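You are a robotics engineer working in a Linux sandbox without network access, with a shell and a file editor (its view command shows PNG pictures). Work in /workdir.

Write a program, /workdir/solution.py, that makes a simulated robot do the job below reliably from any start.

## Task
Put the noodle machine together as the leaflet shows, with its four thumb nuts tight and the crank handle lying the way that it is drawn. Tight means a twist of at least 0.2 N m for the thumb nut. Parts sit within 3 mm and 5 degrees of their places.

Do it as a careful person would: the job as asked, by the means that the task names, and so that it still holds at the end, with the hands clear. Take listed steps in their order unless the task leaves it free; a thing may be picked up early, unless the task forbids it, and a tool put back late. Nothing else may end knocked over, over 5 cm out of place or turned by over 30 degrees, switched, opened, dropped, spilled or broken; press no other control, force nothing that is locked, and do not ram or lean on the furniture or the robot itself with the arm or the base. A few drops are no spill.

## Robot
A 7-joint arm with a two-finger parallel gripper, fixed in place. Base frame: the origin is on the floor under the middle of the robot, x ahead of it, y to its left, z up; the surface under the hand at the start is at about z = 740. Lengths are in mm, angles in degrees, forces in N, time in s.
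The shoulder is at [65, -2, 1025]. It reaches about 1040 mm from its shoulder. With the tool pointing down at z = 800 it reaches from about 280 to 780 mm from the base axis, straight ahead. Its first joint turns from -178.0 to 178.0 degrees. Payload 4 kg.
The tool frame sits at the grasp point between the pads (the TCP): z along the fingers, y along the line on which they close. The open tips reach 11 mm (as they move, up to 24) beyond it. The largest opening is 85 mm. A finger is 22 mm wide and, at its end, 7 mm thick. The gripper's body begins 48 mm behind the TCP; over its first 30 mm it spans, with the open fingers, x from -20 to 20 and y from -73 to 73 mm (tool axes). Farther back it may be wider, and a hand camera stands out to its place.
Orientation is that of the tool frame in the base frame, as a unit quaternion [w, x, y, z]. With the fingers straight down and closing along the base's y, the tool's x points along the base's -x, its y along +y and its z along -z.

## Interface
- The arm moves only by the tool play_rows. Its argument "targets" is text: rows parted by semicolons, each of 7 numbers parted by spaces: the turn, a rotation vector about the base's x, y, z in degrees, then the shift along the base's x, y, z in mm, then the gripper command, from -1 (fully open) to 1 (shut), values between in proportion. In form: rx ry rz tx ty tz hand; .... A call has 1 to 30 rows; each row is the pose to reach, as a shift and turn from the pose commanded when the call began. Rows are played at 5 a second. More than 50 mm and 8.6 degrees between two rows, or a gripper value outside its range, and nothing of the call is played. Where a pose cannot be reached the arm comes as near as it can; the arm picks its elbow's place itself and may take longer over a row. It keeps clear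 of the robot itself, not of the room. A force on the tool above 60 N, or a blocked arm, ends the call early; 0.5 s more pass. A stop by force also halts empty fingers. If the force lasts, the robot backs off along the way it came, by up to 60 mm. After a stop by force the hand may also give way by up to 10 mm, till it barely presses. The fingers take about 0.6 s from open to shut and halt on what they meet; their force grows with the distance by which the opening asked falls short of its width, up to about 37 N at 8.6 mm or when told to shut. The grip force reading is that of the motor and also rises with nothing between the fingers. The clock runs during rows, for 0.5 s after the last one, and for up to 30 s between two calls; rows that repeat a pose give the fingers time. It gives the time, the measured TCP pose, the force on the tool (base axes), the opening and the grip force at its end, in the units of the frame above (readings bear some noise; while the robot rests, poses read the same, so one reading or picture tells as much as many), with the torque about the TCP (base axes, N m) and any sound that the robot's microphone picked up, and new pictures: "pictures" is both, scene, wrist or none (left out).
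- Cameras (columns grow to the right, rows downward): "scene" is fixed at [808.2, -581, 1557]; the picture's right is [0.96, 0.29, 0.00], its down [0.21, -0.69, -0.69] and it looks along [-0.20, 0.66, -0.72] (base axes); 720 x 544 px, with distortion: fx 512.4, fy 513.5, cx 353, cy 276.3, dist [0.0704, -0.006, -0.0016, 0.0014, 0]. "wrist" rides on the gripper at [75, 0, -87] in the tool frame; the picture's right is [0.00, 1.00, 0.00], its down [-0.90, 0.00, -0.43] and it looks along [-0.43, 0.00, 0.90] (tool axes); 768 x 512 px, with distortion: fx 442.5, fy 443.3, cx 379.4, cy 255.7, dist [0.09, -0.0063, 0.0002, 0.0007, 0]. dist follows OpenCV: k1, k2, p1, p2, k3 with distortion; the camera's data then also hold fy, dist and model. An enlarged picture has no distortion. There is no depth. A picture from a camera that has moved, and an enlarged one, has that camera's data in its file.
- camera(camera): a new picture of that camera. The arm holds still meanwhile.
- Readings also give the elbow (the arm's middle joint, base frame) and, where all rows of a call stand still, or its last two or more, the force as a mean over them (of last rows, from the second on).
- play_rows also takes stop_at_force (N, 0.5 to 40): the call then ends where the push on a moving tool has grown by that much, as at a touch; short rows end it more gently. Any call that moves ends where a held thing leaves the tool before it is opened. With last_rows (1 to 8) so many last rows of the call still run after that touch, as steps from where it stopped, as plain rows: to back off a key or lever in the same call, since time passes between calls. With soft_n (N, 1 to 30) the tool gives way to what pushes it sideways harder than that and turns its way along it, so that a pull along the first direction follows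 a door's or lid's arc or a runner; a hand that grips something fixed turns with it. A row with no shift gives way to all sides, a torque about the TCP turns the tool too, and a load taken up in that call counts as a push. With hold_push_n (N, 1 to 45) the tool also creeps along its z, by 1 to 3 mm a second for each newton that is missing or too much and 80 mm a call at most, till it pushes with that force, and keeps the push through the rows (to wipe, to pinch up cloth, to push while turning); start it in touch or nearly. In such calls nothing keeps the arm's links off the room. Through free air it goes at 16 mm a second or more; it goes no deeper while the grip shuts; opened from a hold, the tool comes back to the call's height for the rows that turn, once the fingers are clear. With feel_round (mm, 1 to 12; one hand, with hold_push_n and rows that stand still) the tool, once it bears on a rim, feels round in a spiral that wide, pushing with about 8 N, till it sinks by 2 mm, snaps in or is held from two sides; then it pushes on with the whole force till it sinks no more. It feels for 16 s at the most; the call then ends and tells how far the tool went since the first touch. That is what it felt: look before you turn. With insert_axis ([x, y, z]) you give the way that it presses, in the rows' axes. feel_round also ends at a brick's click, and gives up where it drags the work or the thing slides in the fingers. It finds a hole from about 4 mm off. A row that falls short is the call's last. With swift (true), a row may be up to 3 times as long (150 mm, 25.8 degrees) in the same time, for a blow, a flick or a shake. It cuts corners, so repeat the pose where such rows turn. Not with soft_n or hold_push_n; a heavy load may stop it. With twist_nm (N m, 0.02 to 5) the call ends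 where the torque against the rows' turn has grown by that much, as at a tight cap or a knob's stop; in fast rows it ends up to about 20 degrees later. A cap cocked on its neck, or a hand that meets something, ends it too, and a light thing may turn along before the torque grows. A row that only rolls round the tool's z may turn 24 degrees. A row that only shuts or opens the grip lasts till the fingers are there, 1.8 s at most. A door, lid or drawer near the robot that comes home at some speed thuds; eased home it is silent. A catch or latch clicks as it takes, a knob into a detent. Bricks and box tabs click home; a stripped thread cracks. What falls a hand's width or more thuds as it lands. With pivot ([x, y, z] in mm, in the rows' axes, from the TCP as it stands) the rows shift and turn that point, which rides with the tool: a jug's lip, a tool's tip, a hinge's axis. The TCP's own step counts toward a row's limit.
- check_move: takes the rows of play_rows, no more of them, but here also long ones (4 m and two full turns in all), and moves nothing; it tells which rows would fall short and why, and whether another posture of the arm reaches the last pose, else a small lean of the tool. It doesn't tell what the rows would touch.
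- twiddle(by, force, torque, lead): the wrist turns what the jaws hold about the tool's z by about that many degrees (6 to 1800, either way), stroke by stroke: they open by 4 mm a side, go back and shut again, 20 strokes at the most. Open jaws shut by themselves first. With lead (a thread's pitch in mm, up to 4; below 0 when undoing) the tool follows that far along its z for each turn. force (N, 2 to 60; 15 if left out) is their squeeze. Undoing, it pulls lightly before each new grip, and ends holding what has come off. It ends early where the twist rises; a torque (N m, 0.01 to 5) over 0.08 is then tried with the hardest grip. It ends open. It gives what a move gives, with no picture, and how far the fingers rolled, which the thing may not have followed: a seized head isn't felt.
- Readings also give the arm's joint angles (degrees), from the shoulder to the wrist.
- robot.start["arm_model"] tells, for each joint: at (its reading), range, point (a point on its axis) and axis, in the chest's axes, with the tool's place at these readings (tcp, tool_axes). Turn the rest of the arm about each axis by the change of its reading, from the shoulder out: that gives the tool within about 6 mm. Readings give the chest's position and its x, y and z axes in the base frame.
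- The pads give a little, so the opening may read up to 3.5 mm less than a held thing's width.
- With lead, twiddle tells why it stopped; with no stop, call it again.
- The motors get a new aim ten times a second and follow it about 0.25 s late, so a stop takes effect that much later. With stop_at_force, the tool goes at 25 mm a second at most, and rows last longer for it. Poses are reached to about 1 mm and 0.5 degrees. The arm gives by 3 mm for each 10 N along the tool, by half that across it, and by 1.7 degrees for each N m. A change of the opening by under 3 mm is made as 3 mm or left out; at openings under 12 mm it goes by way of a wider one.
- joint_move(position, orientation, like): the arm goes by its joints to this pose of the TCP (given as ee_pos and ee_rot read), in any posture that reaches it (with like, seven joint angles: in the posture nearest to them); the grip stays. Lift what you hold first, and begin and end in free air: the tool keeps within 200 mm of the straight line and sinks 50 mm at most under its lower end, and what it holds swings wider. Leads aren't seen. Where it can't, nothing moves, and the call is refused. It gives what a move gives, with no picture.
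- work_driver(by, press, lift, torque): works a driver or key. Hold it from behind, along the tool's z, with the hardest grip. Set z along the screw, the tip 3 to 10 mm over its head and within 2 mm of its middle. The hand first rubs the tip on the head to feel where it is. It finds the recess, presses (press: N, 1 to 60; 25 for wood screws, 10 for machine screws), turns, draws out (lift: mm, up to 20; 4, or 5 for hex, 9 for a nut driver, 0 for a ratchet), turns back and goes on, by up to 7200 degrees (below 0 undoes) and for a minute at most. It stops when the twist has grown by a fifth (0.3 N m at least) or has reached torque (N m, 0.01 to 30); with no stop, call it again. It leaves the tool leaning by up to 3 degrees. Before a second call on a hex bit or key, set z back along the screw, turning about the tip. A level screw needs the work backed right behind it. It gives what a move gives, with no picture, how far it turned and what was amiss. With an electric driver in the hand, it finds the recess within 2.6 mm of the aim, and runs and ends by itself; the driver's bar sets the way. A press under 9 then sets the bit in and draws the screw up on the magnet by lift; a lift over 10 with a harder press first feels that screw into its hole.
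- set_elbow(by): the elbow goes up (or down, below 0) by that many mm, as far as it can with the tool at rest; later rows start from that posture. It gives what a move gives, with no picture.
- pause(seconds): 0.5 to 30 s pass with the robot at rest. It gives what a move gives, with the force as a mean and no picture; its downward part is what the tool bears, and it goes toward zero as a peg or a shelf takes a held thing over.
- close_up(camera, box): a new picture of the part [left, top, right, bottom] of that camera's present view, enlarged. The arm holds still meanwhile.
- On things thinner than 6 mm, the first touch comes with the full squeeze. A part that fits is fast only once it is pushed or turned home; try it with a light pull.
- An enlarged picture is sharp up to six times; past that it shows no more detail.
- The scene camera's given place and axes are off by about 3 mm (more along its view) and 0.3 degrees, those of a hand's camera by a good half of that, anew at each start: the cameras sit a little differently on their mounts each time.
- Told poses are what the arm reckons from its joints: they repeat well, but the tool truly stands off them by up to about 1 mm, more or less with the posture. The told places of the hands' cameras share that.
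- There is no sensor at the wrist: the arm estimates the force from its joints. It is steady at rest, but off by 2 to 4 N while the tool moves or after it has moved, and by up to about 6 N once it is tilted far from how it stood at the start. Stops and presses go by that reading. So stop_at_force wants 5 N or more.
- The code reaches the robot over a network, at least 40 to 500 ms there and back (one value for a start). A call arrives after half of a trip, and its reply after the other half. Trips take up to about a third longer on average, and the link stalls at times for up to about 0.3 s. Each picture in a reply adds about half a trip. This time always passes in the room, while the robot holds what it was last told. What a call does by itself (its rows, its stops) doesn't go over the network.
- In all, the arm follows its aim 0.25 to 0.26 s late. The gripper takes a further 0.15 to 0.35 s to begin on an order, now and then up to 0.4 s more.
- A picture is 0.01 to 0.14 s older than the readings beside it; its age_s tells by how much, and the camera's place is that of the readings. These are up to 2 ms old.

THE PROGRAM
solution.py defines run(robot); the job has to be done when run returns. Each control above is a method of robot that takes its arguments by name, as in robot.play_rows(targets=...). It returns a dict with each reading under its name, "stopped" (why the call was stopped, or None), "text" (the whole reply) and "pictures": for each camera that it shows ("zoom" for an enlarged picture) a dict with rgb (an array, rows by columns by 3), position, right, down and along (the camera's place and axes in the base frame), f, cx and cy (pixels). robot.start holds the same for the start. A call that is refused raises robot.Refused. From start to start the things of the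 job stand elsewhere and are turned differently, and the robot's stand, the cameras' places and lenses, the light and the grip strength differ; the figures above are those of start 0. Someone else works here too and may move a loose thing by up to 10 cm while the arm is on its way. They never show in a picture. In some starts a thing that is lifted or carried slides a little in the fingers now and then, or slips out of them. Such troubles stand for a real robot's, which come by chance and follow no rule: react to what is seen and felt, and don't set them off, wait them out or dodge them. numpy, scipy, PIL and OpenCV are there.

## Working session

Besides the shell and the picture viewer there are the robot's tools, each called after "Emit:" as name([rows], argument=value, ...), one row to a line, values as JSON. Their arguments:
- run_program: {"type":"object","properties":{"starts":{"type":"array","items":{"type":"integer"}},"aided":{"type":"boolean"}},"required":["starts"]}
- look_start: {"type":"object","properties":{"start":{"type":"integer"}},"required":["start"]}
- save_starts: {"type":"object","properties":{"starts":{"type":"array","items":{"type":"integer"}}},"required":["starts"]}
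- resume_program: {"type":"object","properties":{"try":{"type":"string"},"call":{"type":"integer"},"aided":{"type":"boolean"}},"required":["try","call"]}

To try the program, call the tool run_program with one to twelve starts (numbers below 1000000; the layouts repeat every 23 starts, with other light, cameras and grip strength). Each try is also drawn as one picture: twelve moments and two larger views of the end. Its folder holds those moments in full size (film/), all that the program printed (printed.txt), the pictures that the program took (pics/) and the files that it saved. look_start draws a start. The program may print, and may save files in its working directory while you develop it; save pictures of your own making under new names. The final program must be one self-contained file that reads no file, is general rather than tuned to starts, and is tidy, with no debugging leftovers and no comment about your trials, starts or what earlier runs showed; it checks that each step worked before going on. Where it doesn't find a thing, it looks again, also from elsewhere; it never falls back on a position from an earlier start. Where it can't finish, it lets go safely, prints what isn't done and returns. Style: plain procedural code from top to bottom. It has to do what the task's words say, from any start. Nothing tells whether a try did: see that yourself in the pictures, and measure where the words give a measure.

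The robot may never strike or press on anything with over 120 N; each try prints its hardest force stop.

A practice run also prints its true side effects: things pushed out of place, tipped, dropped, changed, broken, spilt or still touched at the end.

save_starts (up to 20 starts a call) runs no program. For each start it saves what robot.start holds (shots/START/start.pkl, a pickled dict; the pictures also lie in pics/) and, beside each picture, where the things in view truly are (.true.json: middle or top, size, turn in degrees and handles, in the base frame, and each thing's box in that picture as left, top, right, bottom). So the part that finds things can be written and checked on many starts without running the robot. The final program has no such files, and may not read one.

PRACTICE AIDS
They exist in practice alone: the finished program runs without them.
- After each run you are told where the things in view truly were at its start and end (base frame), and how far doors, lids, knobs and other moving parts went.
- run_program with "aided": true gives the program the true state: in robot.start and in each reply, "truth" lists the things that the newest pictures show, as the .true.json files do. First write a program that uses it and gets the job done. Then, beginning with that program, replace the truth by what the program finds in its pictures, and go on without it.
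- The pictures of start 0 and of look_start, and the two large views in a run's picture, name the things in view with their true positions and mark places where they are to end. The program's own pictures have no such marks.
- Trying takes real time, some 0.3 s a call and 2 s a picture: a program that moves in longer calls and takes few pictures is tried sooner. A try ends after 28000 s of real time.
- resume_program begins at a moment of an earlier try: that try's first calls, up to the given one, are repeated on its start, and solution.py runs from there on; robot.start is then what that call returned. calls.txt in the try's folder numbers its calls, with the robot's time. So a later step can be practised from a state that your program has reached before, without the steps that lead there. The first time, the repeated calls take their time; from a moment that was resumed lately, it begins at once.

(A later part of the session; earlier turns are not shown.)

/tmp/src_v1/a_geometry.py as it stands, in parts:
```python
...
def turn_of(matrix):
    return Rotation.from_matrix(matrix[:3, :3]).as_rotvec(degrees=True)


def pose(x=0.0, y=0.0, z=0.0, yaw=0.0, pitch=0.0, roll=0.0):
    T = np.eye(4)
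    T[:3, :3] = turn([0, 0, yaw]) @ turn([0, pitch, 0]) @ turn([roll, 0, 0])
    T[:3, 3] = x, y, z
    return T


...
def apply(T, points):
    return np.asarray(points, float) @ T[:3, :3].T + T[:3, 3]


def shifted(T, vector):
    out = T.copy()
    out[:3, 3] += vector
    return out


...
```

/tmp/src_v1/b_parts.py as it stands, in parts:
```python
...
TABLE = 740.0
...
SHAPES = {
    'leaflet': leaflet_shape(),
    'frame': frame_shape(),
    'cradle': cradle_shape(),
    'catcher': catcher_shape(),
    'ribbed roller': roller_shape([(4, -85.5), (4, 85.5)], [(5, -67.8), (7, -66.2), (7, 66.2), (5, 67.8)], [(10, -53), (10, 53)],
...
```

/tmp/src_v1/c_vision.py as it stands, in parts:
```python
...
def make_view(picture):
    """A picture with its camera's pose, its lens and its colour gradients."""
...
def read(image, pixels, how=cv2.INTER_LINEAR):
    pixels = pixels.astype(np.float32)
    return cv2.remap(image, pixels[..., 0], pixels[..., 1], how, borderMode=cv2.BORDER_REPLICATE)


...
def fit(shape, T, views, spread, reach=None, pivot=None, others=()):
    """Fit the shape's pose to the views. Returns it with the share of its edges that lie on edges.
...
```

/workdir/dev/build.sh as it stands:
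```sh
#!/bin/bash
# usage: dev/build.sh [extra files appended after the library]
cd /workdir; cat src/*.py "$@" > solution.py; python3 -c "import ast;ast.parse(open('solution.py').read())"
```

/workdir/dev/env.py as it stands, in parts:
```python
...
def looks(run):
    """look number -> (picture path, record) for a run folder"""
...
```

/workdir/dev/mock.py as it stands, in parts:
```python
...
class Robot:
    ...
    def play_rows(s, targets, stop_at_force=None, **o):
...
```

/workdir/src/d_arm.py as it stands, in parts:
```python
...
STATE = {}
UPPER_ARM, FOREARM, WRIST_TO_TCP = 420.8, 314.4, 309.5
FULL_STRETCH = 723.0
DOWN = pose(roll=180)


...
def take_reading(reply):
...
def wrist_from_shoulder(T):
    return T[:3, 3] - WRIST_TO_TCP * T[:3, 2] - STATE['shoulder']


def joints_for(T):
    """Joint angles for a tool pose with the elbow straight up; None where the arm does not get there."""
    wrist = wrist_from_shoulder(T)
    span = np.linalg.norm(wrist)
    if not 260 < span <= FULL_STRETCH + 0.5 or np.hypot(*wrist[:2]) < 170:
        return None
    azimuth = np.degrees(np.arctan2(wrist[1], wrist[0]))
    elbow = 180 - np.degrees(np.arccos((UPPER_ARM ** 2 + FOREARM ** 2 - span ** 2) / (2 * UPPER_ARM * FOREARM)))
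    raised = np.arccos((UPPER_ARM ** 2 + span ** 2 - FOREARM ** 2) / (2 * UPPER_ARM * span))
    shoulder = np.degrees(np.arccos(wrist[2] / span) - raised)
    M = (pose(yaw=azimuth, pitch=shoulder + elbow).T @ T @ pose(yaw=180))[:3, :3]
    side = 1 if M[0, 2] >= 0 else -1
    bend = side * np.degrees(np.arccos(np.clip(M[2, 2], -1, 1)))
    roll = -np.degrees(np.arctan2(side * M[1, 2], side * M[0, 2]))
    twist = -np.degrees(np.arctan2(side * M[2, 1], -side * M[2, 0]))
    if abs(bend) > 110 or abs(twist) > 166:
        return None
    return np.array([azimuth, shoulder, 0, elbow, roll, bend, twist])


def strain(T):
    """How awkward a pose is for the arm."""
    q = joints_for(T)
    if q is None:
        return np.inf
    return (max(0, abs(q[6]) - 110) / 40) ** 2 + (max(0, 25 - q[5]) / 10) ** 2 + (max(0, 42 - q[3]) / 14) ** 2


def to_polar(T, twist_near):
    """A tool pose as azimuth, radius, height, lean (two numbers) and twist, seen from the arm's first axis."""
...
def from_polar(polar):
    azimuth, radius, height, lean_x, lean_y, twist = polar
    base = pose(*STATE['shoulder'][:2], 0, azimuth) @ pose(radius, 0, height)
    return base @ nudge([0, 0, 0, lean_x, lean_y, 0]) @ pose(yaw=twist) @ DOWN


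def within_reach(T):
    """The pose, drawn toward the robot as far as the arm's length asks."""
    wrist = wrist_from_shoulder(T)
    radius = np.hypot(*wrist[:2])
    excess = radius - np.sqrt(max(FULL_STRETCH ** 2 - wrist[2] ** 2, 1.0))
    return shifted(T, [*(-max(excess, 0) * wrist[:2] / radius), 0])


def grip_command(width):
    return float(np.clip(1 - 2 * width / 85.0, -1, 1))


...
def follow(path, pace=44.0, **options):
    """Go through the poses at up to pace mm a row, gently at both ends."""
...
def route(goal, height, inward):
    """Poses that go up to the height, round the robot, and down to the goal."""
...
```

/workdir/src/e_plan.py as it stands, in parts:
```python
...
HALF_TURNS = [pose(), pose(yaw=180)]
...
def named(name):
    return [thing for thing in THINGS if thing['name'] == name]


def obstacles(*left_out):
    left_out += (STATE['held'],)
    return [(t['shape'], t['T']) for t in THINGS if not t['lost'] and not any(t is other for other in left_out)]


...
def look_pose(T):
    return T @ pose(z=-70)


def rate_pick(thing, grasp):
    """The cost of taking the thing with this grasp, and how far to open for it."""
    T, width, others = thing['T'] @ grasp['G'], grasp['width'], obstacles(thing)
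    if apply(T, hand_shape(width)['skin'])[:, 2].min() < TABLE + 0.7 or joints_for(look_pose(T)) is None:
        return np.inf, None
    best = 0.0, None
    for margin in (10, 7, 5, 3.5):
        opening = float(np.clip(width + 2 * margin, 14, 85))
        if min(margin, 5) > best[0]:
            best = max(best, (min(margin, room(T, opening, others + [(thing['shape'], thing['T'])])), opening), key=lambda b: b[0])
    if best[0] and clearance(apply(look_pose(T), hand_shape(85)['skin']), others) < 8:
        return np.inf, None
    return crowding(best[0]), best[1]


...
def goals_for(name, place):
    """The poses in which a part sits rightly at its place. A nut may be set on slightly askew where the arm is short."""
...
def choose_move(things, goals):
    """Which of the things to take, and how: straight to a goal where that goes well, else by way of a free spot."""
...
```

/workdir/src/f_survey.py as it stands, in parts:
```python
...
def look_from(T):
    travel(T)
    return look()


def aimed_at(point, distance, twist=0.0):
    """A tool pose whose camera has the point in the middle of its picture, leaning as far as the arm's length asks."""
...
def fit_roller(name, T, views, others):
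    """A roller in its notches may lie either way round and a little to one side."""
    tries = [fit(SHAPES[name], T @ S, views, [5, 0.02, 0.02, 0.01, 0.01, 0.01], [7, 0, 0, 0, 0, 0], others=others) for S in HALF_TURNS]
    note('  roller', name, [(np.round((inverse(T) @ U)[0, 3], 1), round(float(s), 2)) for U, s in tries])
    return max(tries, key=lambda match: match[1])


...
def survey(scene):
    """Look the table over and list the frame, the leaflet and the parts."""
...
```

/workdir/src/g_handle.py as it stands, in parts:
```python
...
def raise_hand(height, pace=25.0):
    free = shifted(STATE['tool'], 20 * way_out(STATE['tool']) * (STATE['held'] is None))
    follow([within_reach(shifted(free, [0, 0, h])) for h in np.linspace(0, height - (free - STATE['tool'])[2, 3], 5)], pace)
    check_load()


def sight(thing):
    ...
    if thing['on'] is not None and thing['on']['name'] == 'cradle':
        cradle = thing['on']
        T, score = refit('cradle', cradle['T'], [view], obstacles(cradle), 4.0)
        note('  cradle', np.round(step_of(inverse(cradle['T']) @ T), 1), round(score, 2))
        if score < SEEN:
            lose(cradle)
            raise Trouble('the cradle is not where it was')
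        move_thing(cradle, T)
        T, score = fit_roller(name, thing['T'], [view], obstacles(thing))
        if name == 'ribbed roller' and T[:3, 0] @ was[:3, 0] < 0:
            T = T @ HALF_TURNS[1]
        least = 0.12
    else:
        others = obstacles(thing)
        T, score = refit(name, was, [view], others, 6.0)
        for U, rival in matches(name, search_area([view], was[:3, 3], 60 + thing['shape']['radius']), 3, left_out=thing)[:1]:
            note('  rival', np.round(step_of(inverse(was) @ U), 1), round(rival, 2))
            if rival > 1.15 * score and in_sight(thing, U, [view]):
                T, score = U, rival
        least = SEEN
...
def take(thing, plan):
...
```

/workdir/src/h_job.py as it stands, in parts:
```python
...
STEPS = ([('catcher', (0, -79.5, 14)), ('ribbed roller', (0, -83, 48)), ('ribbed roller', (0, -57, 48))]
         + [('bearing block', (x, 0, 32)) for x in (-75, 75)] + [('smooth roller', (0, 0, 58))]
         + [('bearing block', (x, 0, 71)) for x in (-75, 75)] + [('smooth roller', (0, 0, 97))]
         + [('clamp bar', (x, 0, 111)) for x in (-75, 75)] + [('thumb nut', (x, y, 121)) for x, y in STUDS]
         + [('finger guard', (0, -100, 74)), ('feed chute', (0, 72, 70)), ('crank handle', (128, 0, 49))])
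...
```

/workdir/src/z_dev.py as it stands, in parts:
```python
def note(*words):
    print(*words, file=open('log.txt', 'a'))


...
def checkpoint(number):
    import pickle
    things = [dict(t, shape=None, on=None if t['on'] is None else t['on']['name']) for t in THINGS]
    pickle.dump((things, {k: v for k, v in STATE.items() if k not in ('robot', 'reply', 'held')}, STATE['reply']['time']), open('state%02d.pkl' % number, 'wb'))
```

View /tmp/o.png

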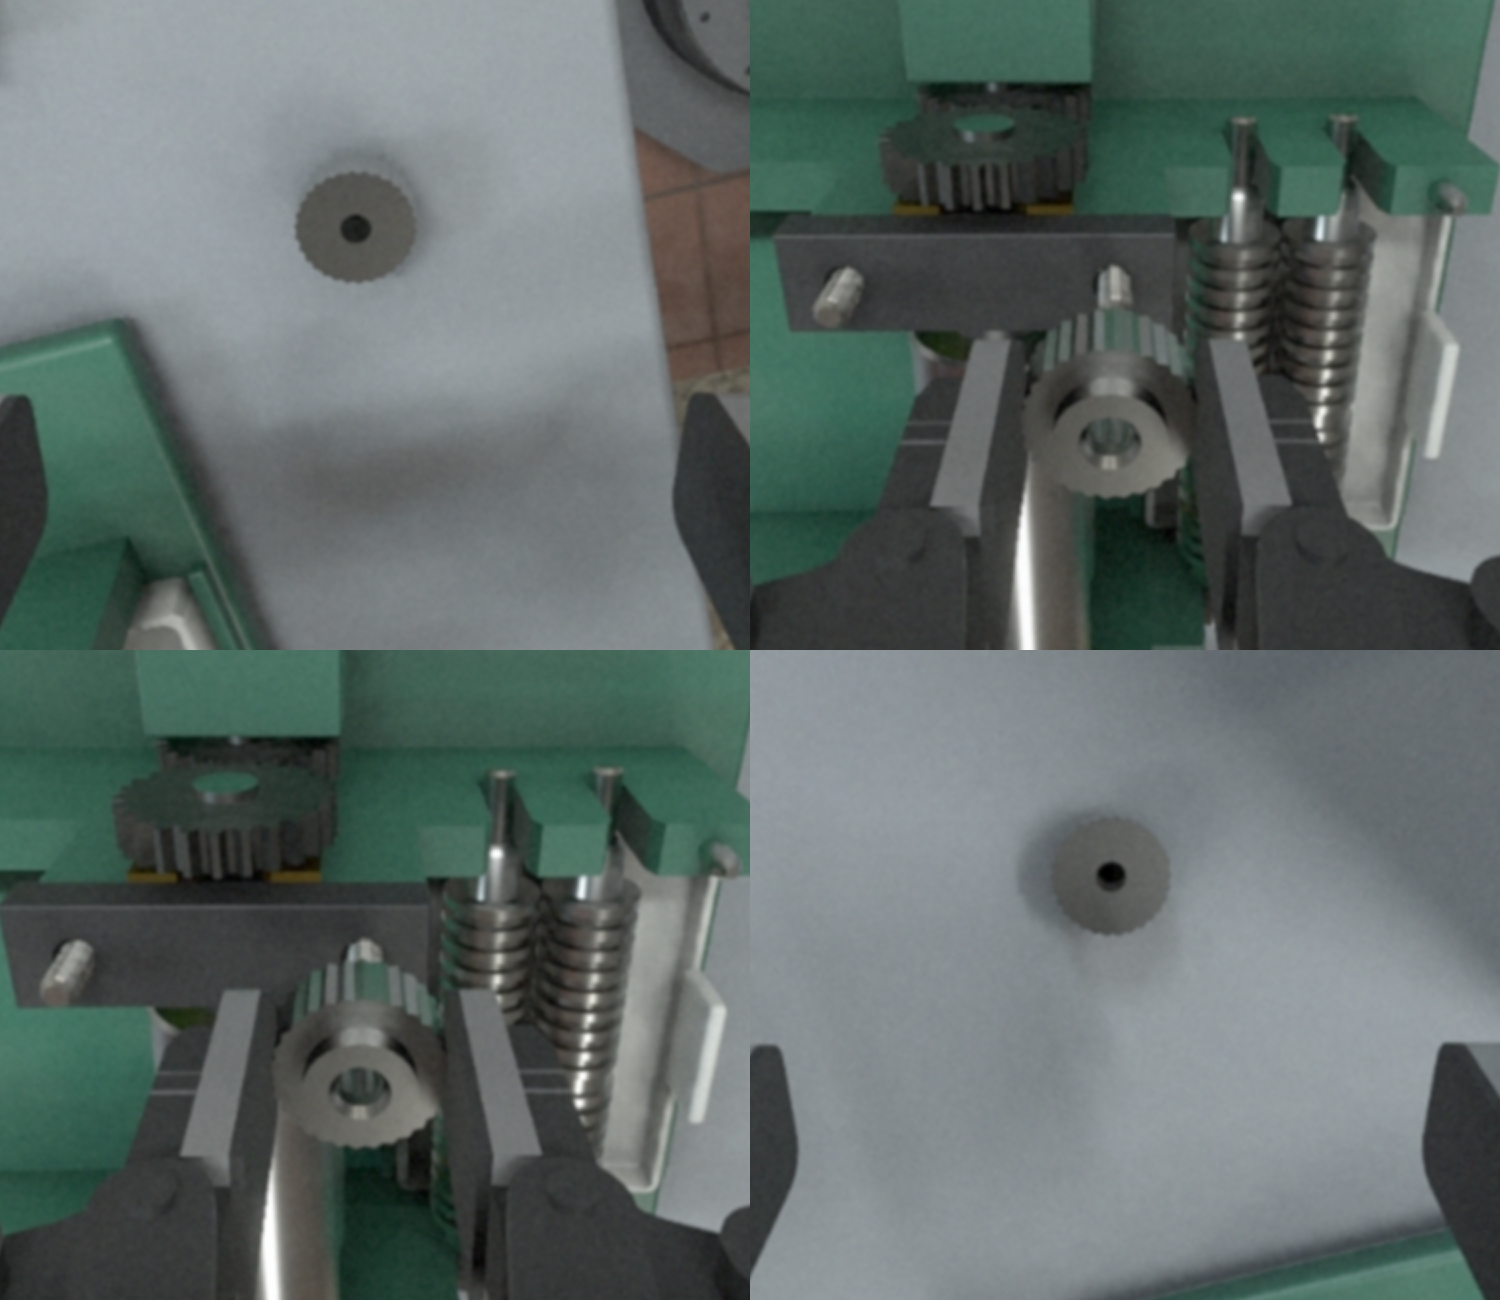

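```bash
cd /workdir && export OMP_NUM_THREADS=1 OPENBLAS_NUM_THREADS=1 && python3 - <<'E'
import re
p='src/d_arm.py'; s=open(p).read()
s=s.replace('''    """Joint angles for a tool pose with the elbow straight up; None where the arm does not get there."""''','''    """Joint angles for a tool pose with the elbow straight up; None where the arm is too short or too long."""''')
s=s.replace('''    if abs(bend) > 110 or abs(twist) > 166:
        return None
    return np.array([azimuth''','''    return np.array([azimuth''')
s=s.replace('''    if q is None:
        return np.inf
    return (max(0, abs(q[6])''','''    if q is None or abs(q[5]) > WRIST_BEND or abs(q[6]) > 166:
        return np.inf
    return (max(0, abs(q[6])''')
s=s.replace("FULL_STRETCH = 723.0\n","FULL_STRETCH = 723.0\nWRIST_BEND = 110.0\n")
s=s.replace('''    """The pose, drawn toward the robot as far as the arm's length asks."""
    wrist = wrist_from_shoulder(T)
    radius = np.hypot(*wrist[:2])
    excess = radius - np.sqrt(max(FULL_STRETCH ** 2 - wrist[2] ** 2, 1.0))
    return shifted(T, [*(-max(excess, 0) * wrist[:2] / radius), 0])
''','''    """The pose, drawn toward the robot as far as the arm's length asks, and leaning outward as far as the wrist asks."""
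    for lean in range(0, 40, 2):
        U = from_polar(to_polar(T, 0) - [0, 0, 0, 0, lean, 0])
        wrist = wrist_from_shoulder(U)
        radius = np.hypot(*wrist[:2])
        excess = radius - np.sqrt(max(FULL_STRETCH ** 2 - wrist[2] ** 2, 1.0))
        U = shifted(U, [*(-max(excess, 0) * wrist[:2] / radius), 0])
        q = joints_for(U)
        if q is None or q[5] < WRIST_BEND + 2:
            break
    return U
''')
open(p,'w').write(s)
p='src/e_plan.py'; s=open(p).read()
s=s.replace("or joints_for(look_pose(T)) is None:","or strain(look_pose(T)) == np.inf:")
open(p,'w').write(s)
p='src/g_handle.py'; s=open(p).read()
s=s.replace('''        T, score = fit_roller(name, thing['T'], [view], obstacles(thing))
        if name == 'ribbed roller' and T[:3, 0] @ was[:3, 0] < 0:
            T = T @ HALF_TURNS[1]
''','''        T, score = fit(thing['shape'], thing['T'], [view], [5, 0.02, 0.02, 0.01, 0.01, 0.01], [2.5, 0, 0, 0, 0, 0], others=obstacles(thing))
''')
open(p,'w').write(s)
E
cat > dev/x_drops.py <<'E'


def run(robot):
    import json, pickle
    STATE.update({'robot': robot, 'grip': -1.0, 'held': None, 'camera error': np.eye(4),
                  'shoulder': np.array(robot.start['chest position']) + [60, 0, 0]})
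    take_reading(robot.start)
    survey(make_view(robot.start['pictures']['scene']))
    checkpoint(0)
    rng = np.random.default_rng(int(abs(robot.start['ee_pos'][0] * 10)))
    frame = named('frame')[0]
    order = [s for s in STEPS if 'roller' in s[0]][::-1] + [s for s in STEPS if 'roller' not in s[0]][::-1]
    for number, (name, place) in enumerate(order):
        try:
            loose = [t for t in named(name) if not t.get('done')]
            thing, plan = choose_move(loose, goals_for(name, place))
            thing['done'] = True
            if plan is None:
                continue
            take(thing, plan)
            goal = within_reach(shifted(frame['T'] @ pose(*place) @ plan['G'], [0, 0, 170 - place[2]]))
            low = rng.random() < 0.3 and 'roller' not in name
            if low:
                goal = shifted(goal, [0, 0, STATE['tool'][2, 3] + 15 - goal[2, 3]])
            path = [STATE['tool']] + route(goal, goal[2, 3], 0)
            marks = np.r_[0, np.cumsum([np.linalg.norm(B[:3, 3] - A[:3, 3]) for A, B in zip(path, path[1:])])]
            cut = rng.uniform(0, 70) if low else rng.uniform(0, 260) if rng.random() < 0.8 else rng.uniform(0, marks[-1])
            k = int(np.clip(np.searchsorted(marks, cut), 1, len(path) - 1))
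            k0 = max(1, k - 4)
            follow(path[1:k0 + 1])
            base, lines = STATE['tool'], []
            opening = grip_command(min(85, STATE['hold'] + 9))
            for j in range(k0, min(k + 3, len(path))):
                T = path[j]
                lines.append(' '.join('%.3f' % v for v in (*turn_of(T[:3, :3] @ base[:3, :3].T), *(T[:3, 3] - base[:3, 3]), opening if j >= k - 2 else 1)))
            take_reading(robot.play_rows(targets='; '.join(lines + lines[-1:] * 2)))
            home, thing['lost'], STATE['held'], STATE['grip'] = thing['T'], True, None, -1.0
            thing['T'] = STATE['tool'] @ STATE['in hand']
            raise_hand(50)
            point = thing['T'][:3, 3]
            first = STATE.get('looks', 0) + 1
            for twist in (0, 80, -80):
                look_from(aimed_at([*point[:2], TABLE], 400, twist))
            print(json.dumps({'name': name, 'first': first, 'point': point.tolist(), 'home': home.tolist(), 'low': bool(low), 'cut': cut}), file=open('drops.jsonl', 'a'))
        except (Trouble, robot.Refused) as trouble:
            note('TROUBLE', trouble)
            STATE['held'], STATE['grip'] = None, -1.0
            raise_hand(80)
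E
dev/build.sh dev/x_drops.py; sed -n 1,200p dev/mock.py
```

```text
# crude offline stand-in for the robot: only to exercise the program's branches
# usage: python3 dev/mock.py LAYOUT [first_step] [event ...]   events: move:N:dx:dy:dyaw (at Nth approach), drop:N:rest, slide:N:dz:pitch, frame:N:dx:dy
import sys, os, pickle, runpy, time, glob, numpy as np, cv2
exec(open('/workdir/dev/tools.py').read())
layout, first, events = int(sys.argv[1]), int(sys.argv[2]), [e.split(':') for e in sys.argv[3:]]
os.makedirs('/tmp/mock%d' % layout, exist_ok=True); os.chdir('/tmp/mock%d' % layout); open('log.txt', 'w')
P = {}; exec(compile(open('/workdir/solution.py').read(), 'solution.py', 'exec'), P)
globals().update({k: P[k] for k in 'pose inverse apply nudge shifted SHAPES hand_shape clearance skin_of WRIST_CAMERA joints_for ConvexHull Rotation turn heading tip_length step_of STEPS box'.split()})
rng = np.random.default_rng(layout)
W = [{'name': n, 'T': T.copy()} for n, T in pickle.load(open('/workdir/dev/worlds.pkl', 'rb'))[layout]]
F = [t for t in W if t['name'] == 'frame'][0]
while sum(t['name'] == 'thumb nut' for t in W) < 4:
    T = F['T'] @ pose(rng.uniform(-200, 420), rng.uniform(-200, -60)); 
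    if clearance(apply(T, skin_of(SHAPES['thumb nut'])), [(SHAPES[t['name']], t['T']) for t in W], 40) >= 35 and 340 < np.hypot(T[0, 3] - 60, T[1, 3]) < 760: W.append({'name': 'thumb nut', 'T': T})
FACES = {}
def faces(key, shape):
    if key not in FACES:
        FACES[key] = []
        for s in shape['solids']:
            h = ConvexHull(s); FACES[key].append((s[h.simplices], h.equations[:, :3]))
    return FACES[key]
COL = {'frame': (40, 110, 80), 'bearing block': (170, 130, 40), 'finger guard': (190, 50, 40), 'catcher': (235, 235, 230), 'clamp bar': (50, 50, 55), 'cradle': (190, 150, 90), 'leaflet': (230, 225, 210), 'hand': (30, 30, 30)}
class Refused(Exception): pass
class Robot:
    Refused = Refused
    def __init__(s):
        s.tool, s.width, s.held, s.t, s.picks, s.turns, s.near = pose(248, 387, 1051, 180) @ pose(roll=180), 85.0, None, 0.0, 0, 0, 0
        s.start = s.reply(); s.start['pictures'] = {'scene': loadpic(glob.glob('/workdir/shots/%d/pics/*scene.png' % layout)[0])}
    def reply(s, stopped=None, **more):
        x, y, z, w = Rotation.from_matrix(s.tool[:3, :3]).as_quat(); q = joints_for(s.tool) if 'shoulder' in P['STATE'] else None
        s.t += 1
        return dict({'time': s.t, 'ee_pos': list(s.tool[:3, 3]), 'ee_rot': [w, x, y, z], 'grip_width': s.width, 'gripper_force': 0, 'force': [0, 0, 0], 'wrist_torque': [0, 0, 0], 'stopped': stopped, 'text': '',
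                     'joint angles': list(q) if q is not None else [0] * 7, 'elbow': [0, 0, 1500], 'chest position': [0, 0, 1025.0]}, **more)
    def others(s): return [(SHAPES[t['name']], t['T']) for t in W if t is not s.held]
    def release(s, rest=None):
        t, s.held = s.held, None; sh = SHAPES[t['name']]
        for n, p in STEPS:
            d = (inverse(F['T'] @ pose(*p)) @ t['T'])[:3, 3]
            if n == t['name'] and np.hypot(*d[:2]) < 3 and -3 < d[2] < 17 and rest is None:
                t['T'][:3, 3] = (F['T'] @ pose(*p))[:3, 3]; t['in'] = True; return
        if rest is not None: t['T'] = pose(*t['T'][:2, 3] + rng.uniform(-20, 20, 2), 800, heading(t['T']) + 20, *rest)
        t['T'][2, 3] -= apply(t['T'], np.vstack(sh['solids']))[:, 2].min() - 740
    def play_rows(s, targets, stop_at_force=None, **o):
        rows = np.array([r.split() for r in targets.split(';')], float); base = s.tool.copy(); assert len(rows) <= 30
        d = np.diff(np.vstack([np.zeros(7), rows]), axis=0)
        if np.linalg.norm(d[:, 3:6], axis=1).max() > 50.01 or np.linalg.norm(d[:, :3], axis=1).max() > 12: raise Refused('row too long')
        for r in rows:
            T = shifted(base, r[3:6]); T[:3, :3] = turn(r[:3]) @ base[:3, :3]
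            moving = np.linalg.norm(T[:3, 3] - s.tool[:3, 3]) > 0.5
            if moving and T[2, 3] < 1000:
                pts = apply(T, hand_shape(s.width)['skin'])
                if s.held and not s.held['name'] in ('thumb nut', 'clamp bar', 'finger guard', 'feed chute', 'crank handle'): pts = np.vstack([pts, apply(T @ s.inhand, skin_of(SHAPES[s.held['name']]))])
                hit = [t['name'] for t in W if t is not s.held and clearance(pts, [(SHAPES[t['name']], t['T'])], 1) < -2.6]
                if hit or pts[:, 2].min() < 737:
                    print('   mock: contact', hit, 'guarded' if stop_at_force else 'UNGUARDED', np.round(T[:3, 3])); return s.reply('force')
            s.tool = T
            if s.held:
                s.held['T'] = T @ s.inhand
                for e in events:
                    if e[0] in ('drop', 'slide', 'frame') and int(e[1]) == s.picks and T[2, 3] > s.z0 + 30:
                        print('   mock:', e); e[1] = -1
                        if e[0] == 'drop': s.release([float(v) for v in e[2:4]]); s.width = 0.0; return s.reply('the held thing left the tool')
                        if e[0] == 'slide': s.inhand = pose(0, 0, float(e[2]), pitch=float(e[3])) @ s.inhand
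                        if e[0] == 'frame':
                            for t in W:
                                if t is F or t.get('in'): t['T'] = shifted(t['T'], [float(e[2]), float(e[3]), 0])
            want = (1 - r[6]) * 42.5
            if want > s.width + 1:
                s.width = want
                if s.held: s.release()
            elif want < s.width - 1 and not s.held:
                while s.width > want and not s.held:
                    s.width = max(want, s.width - 0.5); z = tip_length(s.width)
                    pads = [apply(T, [(x, k * s.width / 2, z - h) for x in np.arange(-11, 12, 2.) for h in np.arange(0, 36, 2.)]) for k in (-1, 1)]
                    for t in W:
                        if np.linalg.norm(t['T'][:3, 3] - T[:3, 3]) < 200 and all(clearance(p, [(SHAPES[t['name']], t['T'])], 2) < 0.3 for p in pads) or \
                           np.linalg.norm(t['T'][:3, 3] - T[:3, 3]) < 200 and sum(clearance(p, [(SHAPES[t['name']], t['T'])], 4) for p in pads) < 0.2:
                            s.held, s.inhand, s.z0 = t, inverse(T) @ t['T'], T[2, 3]; s.picks += 1; t['in'] = False
        return s.reply()
    def twiddle(s, **o):
        s.turns += 1
        if s.held: s.release()
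        s.width = 38.0
        return s.reply('the twist at the wrist rose to the torque asked for' if s.turns % 3 == 0 else None, **{'fingers rolled': 750.0})
    def set_elbow(s, **o): return s.reply()
    def pause(s, **o): return s.reply()
    def camera(s, camera):
        if camera == 'scene': return s.reply(pictures=s.start['pictures'])
        if not s.held and s.tool[2, 3] < 880 and s.width > 80:
            s.near += 1
            for e in events:
                if e[0] == 'move' and int(e[1]) == s.near:
                    t = min((t for t in W if not t.get('in') and t is not F), key=lambda t: np.linalg.norm(apply(t['T'], SHAPES[t['name']]['middle']) - (s.tool @ pose(z=85))[:3, 3]))
                    group = [u for u in W if u['name'] == 'cradle' or 'roller' in u['name'] and not u.get('in')] if t['name'] == 'cradle' or 'roller' in t['name'] else [t]
                    M = pose(*t['T'][:3, 3] + [float(e[2]), float(e[3]), 0], float(e[4])) @ pose(*-t['T'][:3, 3])
                    for u in group: u['T'] = M @ u['T']
                    print('   mock: moved', t['name'])
        C = s.tool @ WRIST_CAMERA; k = 2; im = np.full((512 * k, 768 * k, 3), (150, 152, 160), np.uint8); polys = []
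        for key, shape, T in [(t['name'], SHAPES[t['name']], t['T']) for t in W] + [(('hand', round(s.width)), hand_shape(s.width), s.tool)]:
            M = inverse(C) @ T
            for tri, n in faces(key, shape):
                p = tri @ M[:3, :3].T + M[:3, 3]; shade = 0.7 + 0.3 * (n @ T[:3, :3].T) @ [0.5, 0.3, 0.8]
                ok = (((n @ M[:3, :3].T) * p[:, 0]).sum(1) < 0) & (p[..., 2].min(1) > 5)
                order = apply(T, tri.reshape(-1, 3))[:, 2].min() * 1000 + apply(T, tri.reshape(-1, 3))[:, 2].max() * 300 - np.linalg.norm(p.mean((0, 1))) * 30
                polys += [(order, ((q[:, :2] / q[:, 2:] * 442.5 + [379.4, 255.7] + 0.5) * k - 0.5) * 16, np.array(COL.get(key if isinstance(key, str) else 'hand', (105, 100, 100))) * g) for q, g in zip(p[ok], shade[ok])]
        for _, q, c in sorted(polys, key=lambda p: p[0]):
            if abs(q).max() < 1e6: cv2.fillConvexPoly(im, q.astype(np.int32), c.tolist(), cv2.LINE_8, 4)
        im = np.clip(cv2.resize(im, (768, 512), interpolation=cv2.INTER_AREA) + rng.normal(0, 1.5, (512, 768, 3)), 0, 255).astype(np.uint8)
        cv2.imwrite('%03d.png' % s.t, im[..., ::-1])
        return s.reply(pictures={'wrist': {'rgb': im, 'position': C[:3, 3], 'right': C[:3, 0], 'down': C[:3, 1], 'along': C[:3, 2], 'f': 442.5, 'cx': 379.4, 'cy': 255.7}})
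if first: P['STEPS'][:] = P['STEPS'][:first] if first > 0 else P['STEPS'][first:]
t0 = time.time(); P['run'](Robot())
print('mock', layout, 'placed', sum(bool(t.get('in')) for t in W), 'of', len(STEPS), '%.0fs' % (time.time() - t0))
```

```bash
cd /workdir && export OMP_NUM_THREADS=1 OPENBLAS_NUM_THREADS=1 && rm -f /tmp/mock3/drops.jsonl; timeout 400 python3 dev/mock.py 3 0 2>&1 | tail -15; wc -l /tmp/mock3/drops.jsonl; grep TROUBLE /tmp/mock3/log.txt
```

```text
   mock: contact ['smooth roller'] guarded [161. 564. 796.]
mock 3 placed 0 of 18 81s
17 /tmp/mock3/drops.jsonl
TROUBLE the fingers met something at the ribbed roller
```

Emit:
run_program(starts=[7,8,9,10,11], aided=true)

```text
start 7: the program ran to its end; ended at 683 s after 380 calls; force stops 0; side effects: nm block3 was dropped, not set down; nm roller1 was dropped, not set down; nm roller0 was dropped, not set down; nm ribbed1 was dropped, not set down; nm bar1 was dropped, not set down; picture: runs/017_start7/film.png
truly, at the start (base frame, mm): noodle machine frame middle [535.0, 270.0, 806.0], turned -45.0 degrees; bearing block middle [416.0, 102.0, 759.0], turned 31.0 degrees; bearing block middle [708.0, 154.0, 759.0], turned -72.0 degrees; bearing block middle [621.0, -56.0, 759.0], turned 41.0 degrees; bearing block middle [560.0, -18.0, 759.0], turned 97.0 degrees; smooth roller middle [200.0, 353.0, 764.0], turned 47.0 degrees; ribbed roller middle [290.0, 453.0, 762.0], turned -134.0 degrees; clamp bar middle [671.0, -74.0, 745.0], turned -52.0 degrees; smooth roller middle [249.0, 404.0, 764.0], turned 47.0 degrees; ribbed roller middle [329.0, 493.0, 762.0], turned -134.0 degrees; clamp bar middle [733.0, -156.0, 745.0], turned -33.0 degrees; noodle catcher middle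 [773.0, 9.0, 758.0], turned -47.0 degrees; finger guard middle [480.0, 546.0, 752.0], turned 11.0 degrees; feed chute middle [860.0, 76.0, 752.0], turned -55.0 degrees; crank handle middle [647.0, 81.0, 749.0], turned -52.0 degrees; thumb nut middle [344.0, 316.0, 747.0], turned 170.0 degrees
truly, at the end (base frame, mm): noodle machine frame middle [535.0, 270.0, 806.0], turned -45.0 degrees; bearing block middle [444.0, 59.0, 757.0], turned 31.0 degrees; bearing block middle [680.0, 191.0, 751.0], turned -152.0 degrees; bearing block middle [698.0, 10.0, 751.0], turned 162.0 degrees; bearing block middle [779.0, -47.0, 751.0], turned 67.0 degrees; smooth roller middle [369.0, 397.0, 782.0], turned 26.0 degrees; ribbed roller middle [290.0, 452.0, 762.0], turned -136.0 degrees; clamp bar middle [671.0, -74.0, 745.0], turned -52.0 degrees; smooth roller middle [249.0, 403.0, 764.0], turned -135.0 degrees; ribbed roller middle [355.0, 482.0, 766.0], turned -125.0 degrees; clamp bar middle [817.0, -211.0, 753.0], turned 164.0 degrees; noodle catcher middle [799.0, 35.0, 768.0], turned -53.0 degrees; finger guard middle [483.0, 528.0, 752.0], turned 10.0 degrees; feed chute middle [860.0, 78.0, 752.0], turned -54.0 degrees; crank handle middle [650.0, 83.0, 749.0], turned -60.0 degrees; thumb nut middle [461.0, 245.0, 761.0], turned 119.0 degrees

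start 8: the program ran to its end; ended at 641 s after 347 calls; force stops 0; side effects: nm block3 on the floor; nm catcher was dropped, not set down; nm feed was dropped, not set down; nm roller1 was dropped, not set down; nm block0 was dropped, not set down; picture: runs/017_start8/film.png
truly, at the start (base frame, mm): noodle machine frame middle [575.0, 316.0, 806.0], turned -45.0 degrees; bearing block middle [501.0, 64.0, 759.0], turned 33.0 degrees; bearing block middle [609.0, 34.0, 759.0], turned -38.0 degrees; bearing block middle [538.0, 131.0, 759.0], turned -122.0 degrees; bearing block middle [664.0, -6.0, 759.0], turned -31.0 degrees; smooth roller middle [250.0, 416.0, 764.0], turned 47.0 degrees; ribbed roller middle [340.0, 515.0, 762.0], turned -134.0 degrees; clamp bar middle [683.0, -52.0, 745.0], turned -52.0 degrees; smooth roller middle [299.0, 466.0, 764.0], turned 47.0 degrees; ribbed roller middle [379.0, 555.0, 762.0], turned -134.0 degrees; clamp bar middle [749.0, -95.0, 745.0], turned 141.0 degrees; noodle catcher middle [814.0, 7.0, 758.0], turned -39.0 degrees; finger guard middle [490.0, 637.0, 752.0], turned -78.0 degrees; feed chute middle [839.0, 154.0, 752.0], turned 154.0 degrees; crank handle middle [673.0, 115.0, 749.0], turned -122.0 degrees; thumb nut middle [410.0, 206.0, 747.0], turned 68.0 degrees
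truly, at the end (base frame, mm): noodle machine frame middle [575.0, 316.0, 806.0], turned -45.0 degrees; bearing block middle [588.0, 73.0, 751.0], turned -4.0 degrees; bearing block middle [667.0, 36.0, 751.0], turned -101.0 degrees; bearing block middle [538.0, 130.0, 760.0], turned -127.0 degrees; smooth roller middle [485.0, 404.0, 829.0], turned -76.0 degrees; ribbed roller middle [341.0, 515.0, 762.0], turned 46.0 degrees; clamp bar middle [676.0, -65.0, 745.0], turned -68.0 degrees; smooth roller middle [346.0, 470.0, 775.0], turned -95.0 degrees; ribbed roller middle [379.0, 554.0, 762.0], turned -134.0 degrees; clamp bar middle [750.0, -127.0, 745.0], turned 130.0 degrees; noodle catcher middle [779.0, 47.0, 758.0], turned -31.0 degrees; finger guard middle [490.0, 637.0, 752.0], turned -82.0 degrees; feed chute middle [706.0, 187.0, 752.0], turned 53.0 degrees; crank handle middle [671.0, 102.0, 749.0], turned -125.0 degrees; thumb nut middle [378.0, 201.0, 747.0], turned 121.0 degrees; thumb nut middle [512.0, 178.0, 753.0], turned 91.0 degrees

start 9: the program ran to its end; ended at 800 s after 367 calls; force stops 0; side effects: nm block2 on the floor; nm block3 on the floor; nm ribbed1 was dropped, not set down; nm ribbed0 was dropped, not set down; nm block3 was dropped, not set down; nm block1 was dropped, not set down; picture: runs/017_start9/film.png
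truly, at the start (base frame, mm): noodle machine frame middle [570.0, 234.0, 806.0], turned -45.0 degrees; bearing block middle [538.0, 40.0, 759.0], turned -78.0 degrees; bearing block middle [563.0, -17.0, 759.0], turned -37.0 degrees; bearing block middle [380.0, 193.0, 759.0], turned 99.0 degrees; bearing block middle [629.0, -107.0, 759.0], turned -35.0 degrees; smooth roller middle [237.0, 338.0, 764.0], turned 33.0 degrees; ribbed roller middle [349.0, 412.0, 762.0], turned -148.0 degrees; clamp bar middle [892.0, 58.0, 745.0], turned -51.0 degrees; smooth roller middle [297.0, 375.0, 764.0], turned 33.0 degrees; ribbed roller middle [396.0, 442.0, 762.0], turned -148.0 degrees; clamp bar middle [739.0, -147.0, 745.0], turned -143.0 degrees; noodle catcher middle [804.0, -45.0, 758.0], turned -14.0 degrees; finger guard middle [491.0, 554.0, 752.0], turned -72.0 degrees; feed chute middle [764.0, 114.0, 752.0], turned 44.0 degrees; crank handle middle [649.0, 8.0, 749.0], turned -45.0 degrees; thumb nut middle [573.0, 454.0, 747.0], turned -94.0 degrees
truly, at the end (base frame, mm):

start 10: the program ran to its end; ended at 550 s after 311 calls; force stops 0; side effects: nm roller0 on the floor; nm block3 was dropped, not set down; nm catcher was dropped, not set down; nm feed was dropped, not set down; nm bar1 was dropped, not set down; picture: runs/017_start10/film.png
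truly, at the start (base frame, mm): noodle machine frame middle [535.0, 411.0, 806.0], turned -45.0 degrees; bearing block middle [425.0, 239.0, 759.0], turned 18.0 degrees; bearing block middle [684.0, 336.0, 759.0], turned 67.0 degrees; bearing block middle [389.0, 291.0, 759.0], turned 24.0 degrees; bearing block middle [597.0, 157.0, 759.0], turned -46.0 degrees; smooth roller middle [192.0, 496.0, 764.0], turned 51.0 degrees; ribbed roller middle [274.0, 601.0, 762.0], turned -130.0 degrees; clamp bar middle [620.0, 68.0, 745.0], turned -61.0 degrees; smooth roller middle [236.0, 549.0, 764.0], turned 51.0 degrees; ribbed roller middle [310.0, 644.0, 762.0], turned -130.0 degrees; clamp bar middle [681.0, 30.0, 745.0], turned -19.0 degrees; noodle catcher middle [745.0, 143.0, 758.0], turned 135.0 degrees; finger guard middle [468.0, 666.0, 752.0], turned 171.0 degrees; feed chute middle [786.0, 254.0, 752.0], turned 138.0 degrees; crank handle middle [637.0, 256.0, 749.0], turned -45.0 degrees; thumb nut middle [320.0, 425.0, 747.0], turned -37.0 degrees
truly, at the end (base frame, mm): noodle machine frame middle [535.0, 411.0, 806.0], turned -45.0 degrees; bearing block middle [425.0, 239.0, 760.0], turned 18.0 degrees; bearing block middle [690.0, 335.0, 760.0], turned 89.0 degrees; bearing block middle [403.0, 314.0, 760.0], turned 64.0 degrees; bearing block middle [585.0, 170.0, 760.0], turned -59.0 degrees; smooth roller middle [81.0, 301.0, 19.0], turned 109.0 degrees; ribbed roller middle [281.0, 606.0, 762.0], turned -127.0 degrees; clamp bar middle [603.0, 72.0, 745.0], turned -104.0 degrees; smooth roller middle [244.0, 551.0, 764.0], turned 53.0 degrees; ribbed roller middle [315.0, 650.0, 762.0], turned -127.0 degrees; clamp bar middle [663.0, 14.0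, 745.0], turned -152.0 degrees; noodle catcher middle [754.0, 148.0, 758.0], turned 129.0 degrees; finger guard middle [469.0, 667.0, 752.0], turned 170.0 degrees; feed chute middle [668.0, 281.0, 784.0], turned 89.0 degrees; crank handle middle [652.0, 243.0, 749.0], turned -65.0 degrees; thumb nut middle [323.0, 440.0, 747.0], turned 34.0 degrees

start 11: the program ran to its end; ended at 664 s after 375 calls; force stops 0; side effects: nm feed was dropped, not set down; nm ribbed0 was dropped, not set down; nm ribbed1 was dropped, not set down; nm crank was dropped, not set down; nm roller0 was dropped, not set down; picture: runs/017_start11/film.png
truly, at the start (base frame, mm): noodle machine frame middle [606.0, 199.0, 806.0], turned -45.0 degrees; bearing block middle [558.0, 14.0, 759.0], turned 64.0 degrees; bearing block middle [490.0, 23.0, 759.0], turned 51.0 degrees; bearing block middle [777.0, -161.0, 759.0], turned -2.0 degrees; bearing block middle [690.0, -149.0, 759.0], turned 90.0 degrees; smooth roller middle [264.0, 281.0, 764.0], turned 45.0 degrees; ribbed roller middle [357.0, 377.0, 762.0], turned -136.0 degrees; clamp bar middle [742.0, -219.0, 745.0], turned 84.0 degrees; smooth roller middle [314.0, 330.0, 764.0], turned 45.0 degrees; ribbed roller middle [397.0, 416.0, 762.0], turned -136.0 degrees; clamp bar middle [640.0, -84.0, 745.0], turned 4.0 degrees; noodle catcher middle [861.0, -78.0, 758.0], turned -28.0 degrees; finger guard middle [570.0, 556.0, 752.0], turned 86.0 degrees; feed chute middle [946.0, 9.0, 752.0], turned -52.0 degrees; crank handle middle [705.0, -7.0, 749.0], turned -33.0 degrees; thumb nut middle [511.0, 359.0, 747.0], turned -50.0 degrees
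truly, at the end (base frame, mm): noodle machine frame middle [606.0, 199.0, 806.0], turned -45.0 degrees; bearing block middle [605.0, -66.0, 751.0], turned 177.0 degrees; bearing block middle [514.0, 41.0, 751.0], turned 43.0 degrees; bearing block middle [777.0, -163.0, 760.0], turned -2.0 degrees; bearing block middle [688.0, -144.0, 760.0], turned 85.0 degrees; smooth roller middle [276.0, 291.0, 773.0], turned 45.0 degrees; ribbed roller middle [371.0, 373.0, 772.0], turned -140.0 degrees; clamp bar middle [745.0, -217.0, 745.0], turned 89.0 degrees; smooth roller middle [315.0, 329.0, 764.0], turned 48.0 degrees; clamp bar middle [641.0, -85.0, 745.0], turned 4.0 degrees; noodle catcher middle [862.0, -82.0, 758.0], turned -27.0 degrees; finger guard middle [571.0, 556.0, 752.0], turned 86.0 degrees; feed chute middle [930.0, 16.0, 752.0], turned -59.0 degrees; crank handle middle [693.0, 51.0, 754.0], turned 123.0 degrees; thumb nut middle [533.0, -6.0, 747.0], turned -112.0 degrees; thumb nut middle [567.0, 241.0, 761.0], turned 30.0 degrees
```

```bash
cd /workdir
export OMP_NUM_THREADS=1 OPENBLAS_NUM_THREADS=1; cat > /tmp/a.py <<'E'
exec(open('/workdir/dev/env.py').read())
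for s in (7,8,9,10,11):
    run='017_start%d'%s; L=looks(run); print(run)
    for l in open(f'/workdir/runs/{run}/drops.jsonl'):
        d=json.loads(l); home=np.array(d['home']); name=d['name']
        c0=apply(home,SHAPES[name]['middle'])
        before=[x for x in L[d['first']-1][1]['truth']]
        allb={}
        for n in range(1,d['first']):
            if L[n][1]:
                for x in L[n][1]['truth']: allb[tuple(x['centre'])]=x
        new={}
        for n in range(d['first'],d['first']+3):
            for x in (L[n][1] or {'truth':[]})['truth']:
                if x['name'].split()[-1]==name.split()[-1] and x['name'][:3] in name+'noo' and (tuple(x['centre']) not in allb or np.linalg.norm(x['centre']-c0)<4): new[tuple(x['centre'])]=x
        print('  %-14s'%name,'low' if d['low'] else '   ','cut %3d'%d['cut'],'h %3d'%(d['point'][2]-home[2,3]),'aside %3d'%np.linalg.norm(np.array(d['point'][:2])-home[:2,3]),[(int(np.linalg.norm(np.array(k[:2])-c0[:2])),int(x['foot_top_z'][0]-740),x['tilt']) for k,x in new.items()])
E
python3 /tmp/a.py
```

```text
017_start7
  smooth roller      cut 255 h 145 aside 188 [(210, -3, 105)]
  smooth roller      cut  95 h 145 aside  33 [(0, -1, 90)]
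  ribbed roller      cut  52 h 130 aside   0 [(0, 10, 90)]
  crank handle   low cut   1 h  56 aside  36 [(4, 0, 0)]
  feed chute         cut  50 h 135 aside   0 [(0, 0, 0)]
  finger guard   low cut  47 h  55 aside 119 [(18, 0, 0)]
  thumb nut          cut 145 h 169 aside  61 []
  thumb nut          cut 252 h 169 aside 163 [(136, 14, 180)]
  thumb nut      low cut  62 h  55 aside 105 []
  thumb nut          cut 133 h 169 aside  58 []
  clamp bar          cut   5 h  95 aside   0 [(4, 0, 0)]
  clamp bar          cut 171 h 169 aside  83 [(95, 5, 174)]
  bearing block      cut 104 h 170 aside  19 [(95, 0, 90)]
  bearing block  low cut  49 h  54 aside  72 [(51, 0, 90)]
  bearing block  low cut  60 h  54 aside  66 [(46, 0, 90)]
  bearing block      cut 200 h 169 aside 111 [(140, 0, 90), (222, 0, 62)]
  catcher        low cut   5 h  55 aside  61 [(7, 0, 13)]
017_start8
  smooth roller      cut 396 h 146 aside 334 [(235, -8, 23)]
  smooth roller      cut 167 h 145 aside 118 [(46, -16, 72)]
  feed chute         cut 243 h 178 aside 230 [(137, 0, 180)]
  finger guard       cut  69 h 151 aside   1 [(1, 0, 0)]
  thumb nut      low cut  24 h  54 aside  56 [(32, 0, 180)]
  thumb nut          cut  69 h 151 aside   0 []
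  thumb nut          cut  12 h  95 aside   0 []
  clamp bar      low cut  35 h  56 aside  59 [(37, 0, 0)]
  clamp bar          cut 107 h 170 aside  17 [(15, 0, 0)]
  bearing block      cut 195 h 170 aside 121 [(87, 0, 90), (113, 0, 0), (76, 0, 0)]
  bearing block      cut 120 h 170 aside  31 [(1, 0, 0)]
  bearing block  low cut  51 h  54 aside  55 [(53, 0, 36), (67, 0, 0)]
  bearing block      cut  29 h 114 aside   0 [(41, 0, 90), (1857, -740, 90)]
  catcher            cut 220 h 169 aside 158 [(52, 0, 0)]
017_start9
  smooth roller      cut  13 h  92 aside   0 [(1, 5, 90)]
  smooth roller      cut 163 h 145 aside 106 [(69, 5, 90), (20, -13, 83)]
  ribbed roller      cut 173 h 147 aside 106 [(45, -13, 73), (57, 10, 90)]
  ribbed roller      cut 171 h 147 aside 111 [(40, -13, 74), (112, -4, 90)]
  crank handle       cut 170 h 169 aside  98 [(70, 0, 178)]
  feed chute         cut 240 h 170 aside 129 [(66, 0, 28)]
  thumb nut      low cut   7 h  54 aside  41 []
  thumb nut          cut 196 h 169 aside 121 []
  thumb nut      low cut  56 h  54 aside  86 []
  clamp bar          cut 211 h 170 aside 138 [(62, 0, 180)]
  clamp bar          cut 384 h 170 aside 304 [(244, 0, 164)]
  bearing block      cut 222 h 170 aside 114 [(3, 0, 0)]
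  bearing block      cut 128 h 169 aside  18 [(362, -740, 90)]
  bearing block      cut 140 h 169 aside  44 [(1848, -740, 90)]
  bearing block      cut  44 h 133 aside   0 [(52, 0, 90)]
  catcher        low cut  34 h  54 aside  86 [(4, 0, 0)]
017_start10
  smooth roller      cut 202 h 145 aside 137 [(223, -747, 90), (76, -1, 90)]
  crank handle       cut  26 h 114 aside   1 [(19, 0, 0)]
  feed chute         cut 210 h 172 aside 183 [(122, 4, 20)]
  finger guard   low cut  26 h  55 aside  48 [(1, 0, 0)]
  thumb nut          cut 206 h 169 aside 135 [(15, 0, 0)]
  thumb nut          cut  36 h 114 aside   0 []
  thumb nut      low cut  31 h  55 aside  60 []
  thumb nut          cut 210 h 169 aside 140 []
  clamp bar          cut  96 h 170 aside  11 [(17, 0, 0)]
  clamp bar          cut 146 h 170 aside  62 [(24, 0, 180)]
  bearing block      cut  19 h 114 aside   0 [(0, 0, 0)]
  bearing block  low cut  48 h  54 aside  46 [(27, 0, 0)]
  bearing block      cut 152 h 169 aside  43 [(18, 0, 0)]
017_start11
  smooth roller      cut   4 h  92 aside   0 [(1, 5, 90)]
  smooth roller      cut 154 h 145 aside  94 [(14, 14, 90), (69, 5, 90)]
  ribbed roller      cut 236 h 146 aside 175 [(51, 14, 90), (114, 4, 100)]
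  crank handle       cut 220 h 169 aside  96 [(58, -11, 164)]
  feed chute         cut 168 h 154 aside  99 [(19, 0, 0)]
  finger guard       cut  85 h 170 aside   0 [(0, 0, 0)]
  thumb nut          cut 106 h 170 aside  20 [(2, 0, 0)]
  thumb nut      low cut  11 h  55 aside  39 []
  thumb nut          cut 231 h 169 aside 162 []
  thumb nut          cut 377 h 170 aside 265 []
  clamp bar          cut   5 h  96 aside   0 [(0, 0, 0)]
  clamp bar          cut 105 h 172 aside  24 [(3, 0, 0)]
  bearing block      cut   7 h  95 aside   0 [(92, 0, 90)]
  bearing block  low cut  29 h  55 aside  60 [(29, 0, 90)]
  bearing block      cut  56 h 152 aside   0 [(5, 0, 0)]
  bearing block      cut  60 h 154 aside   0 [(1, 0, 0)]
  catcher            cut  48 h 133 aside   0 [(3, 0, 0)]
```

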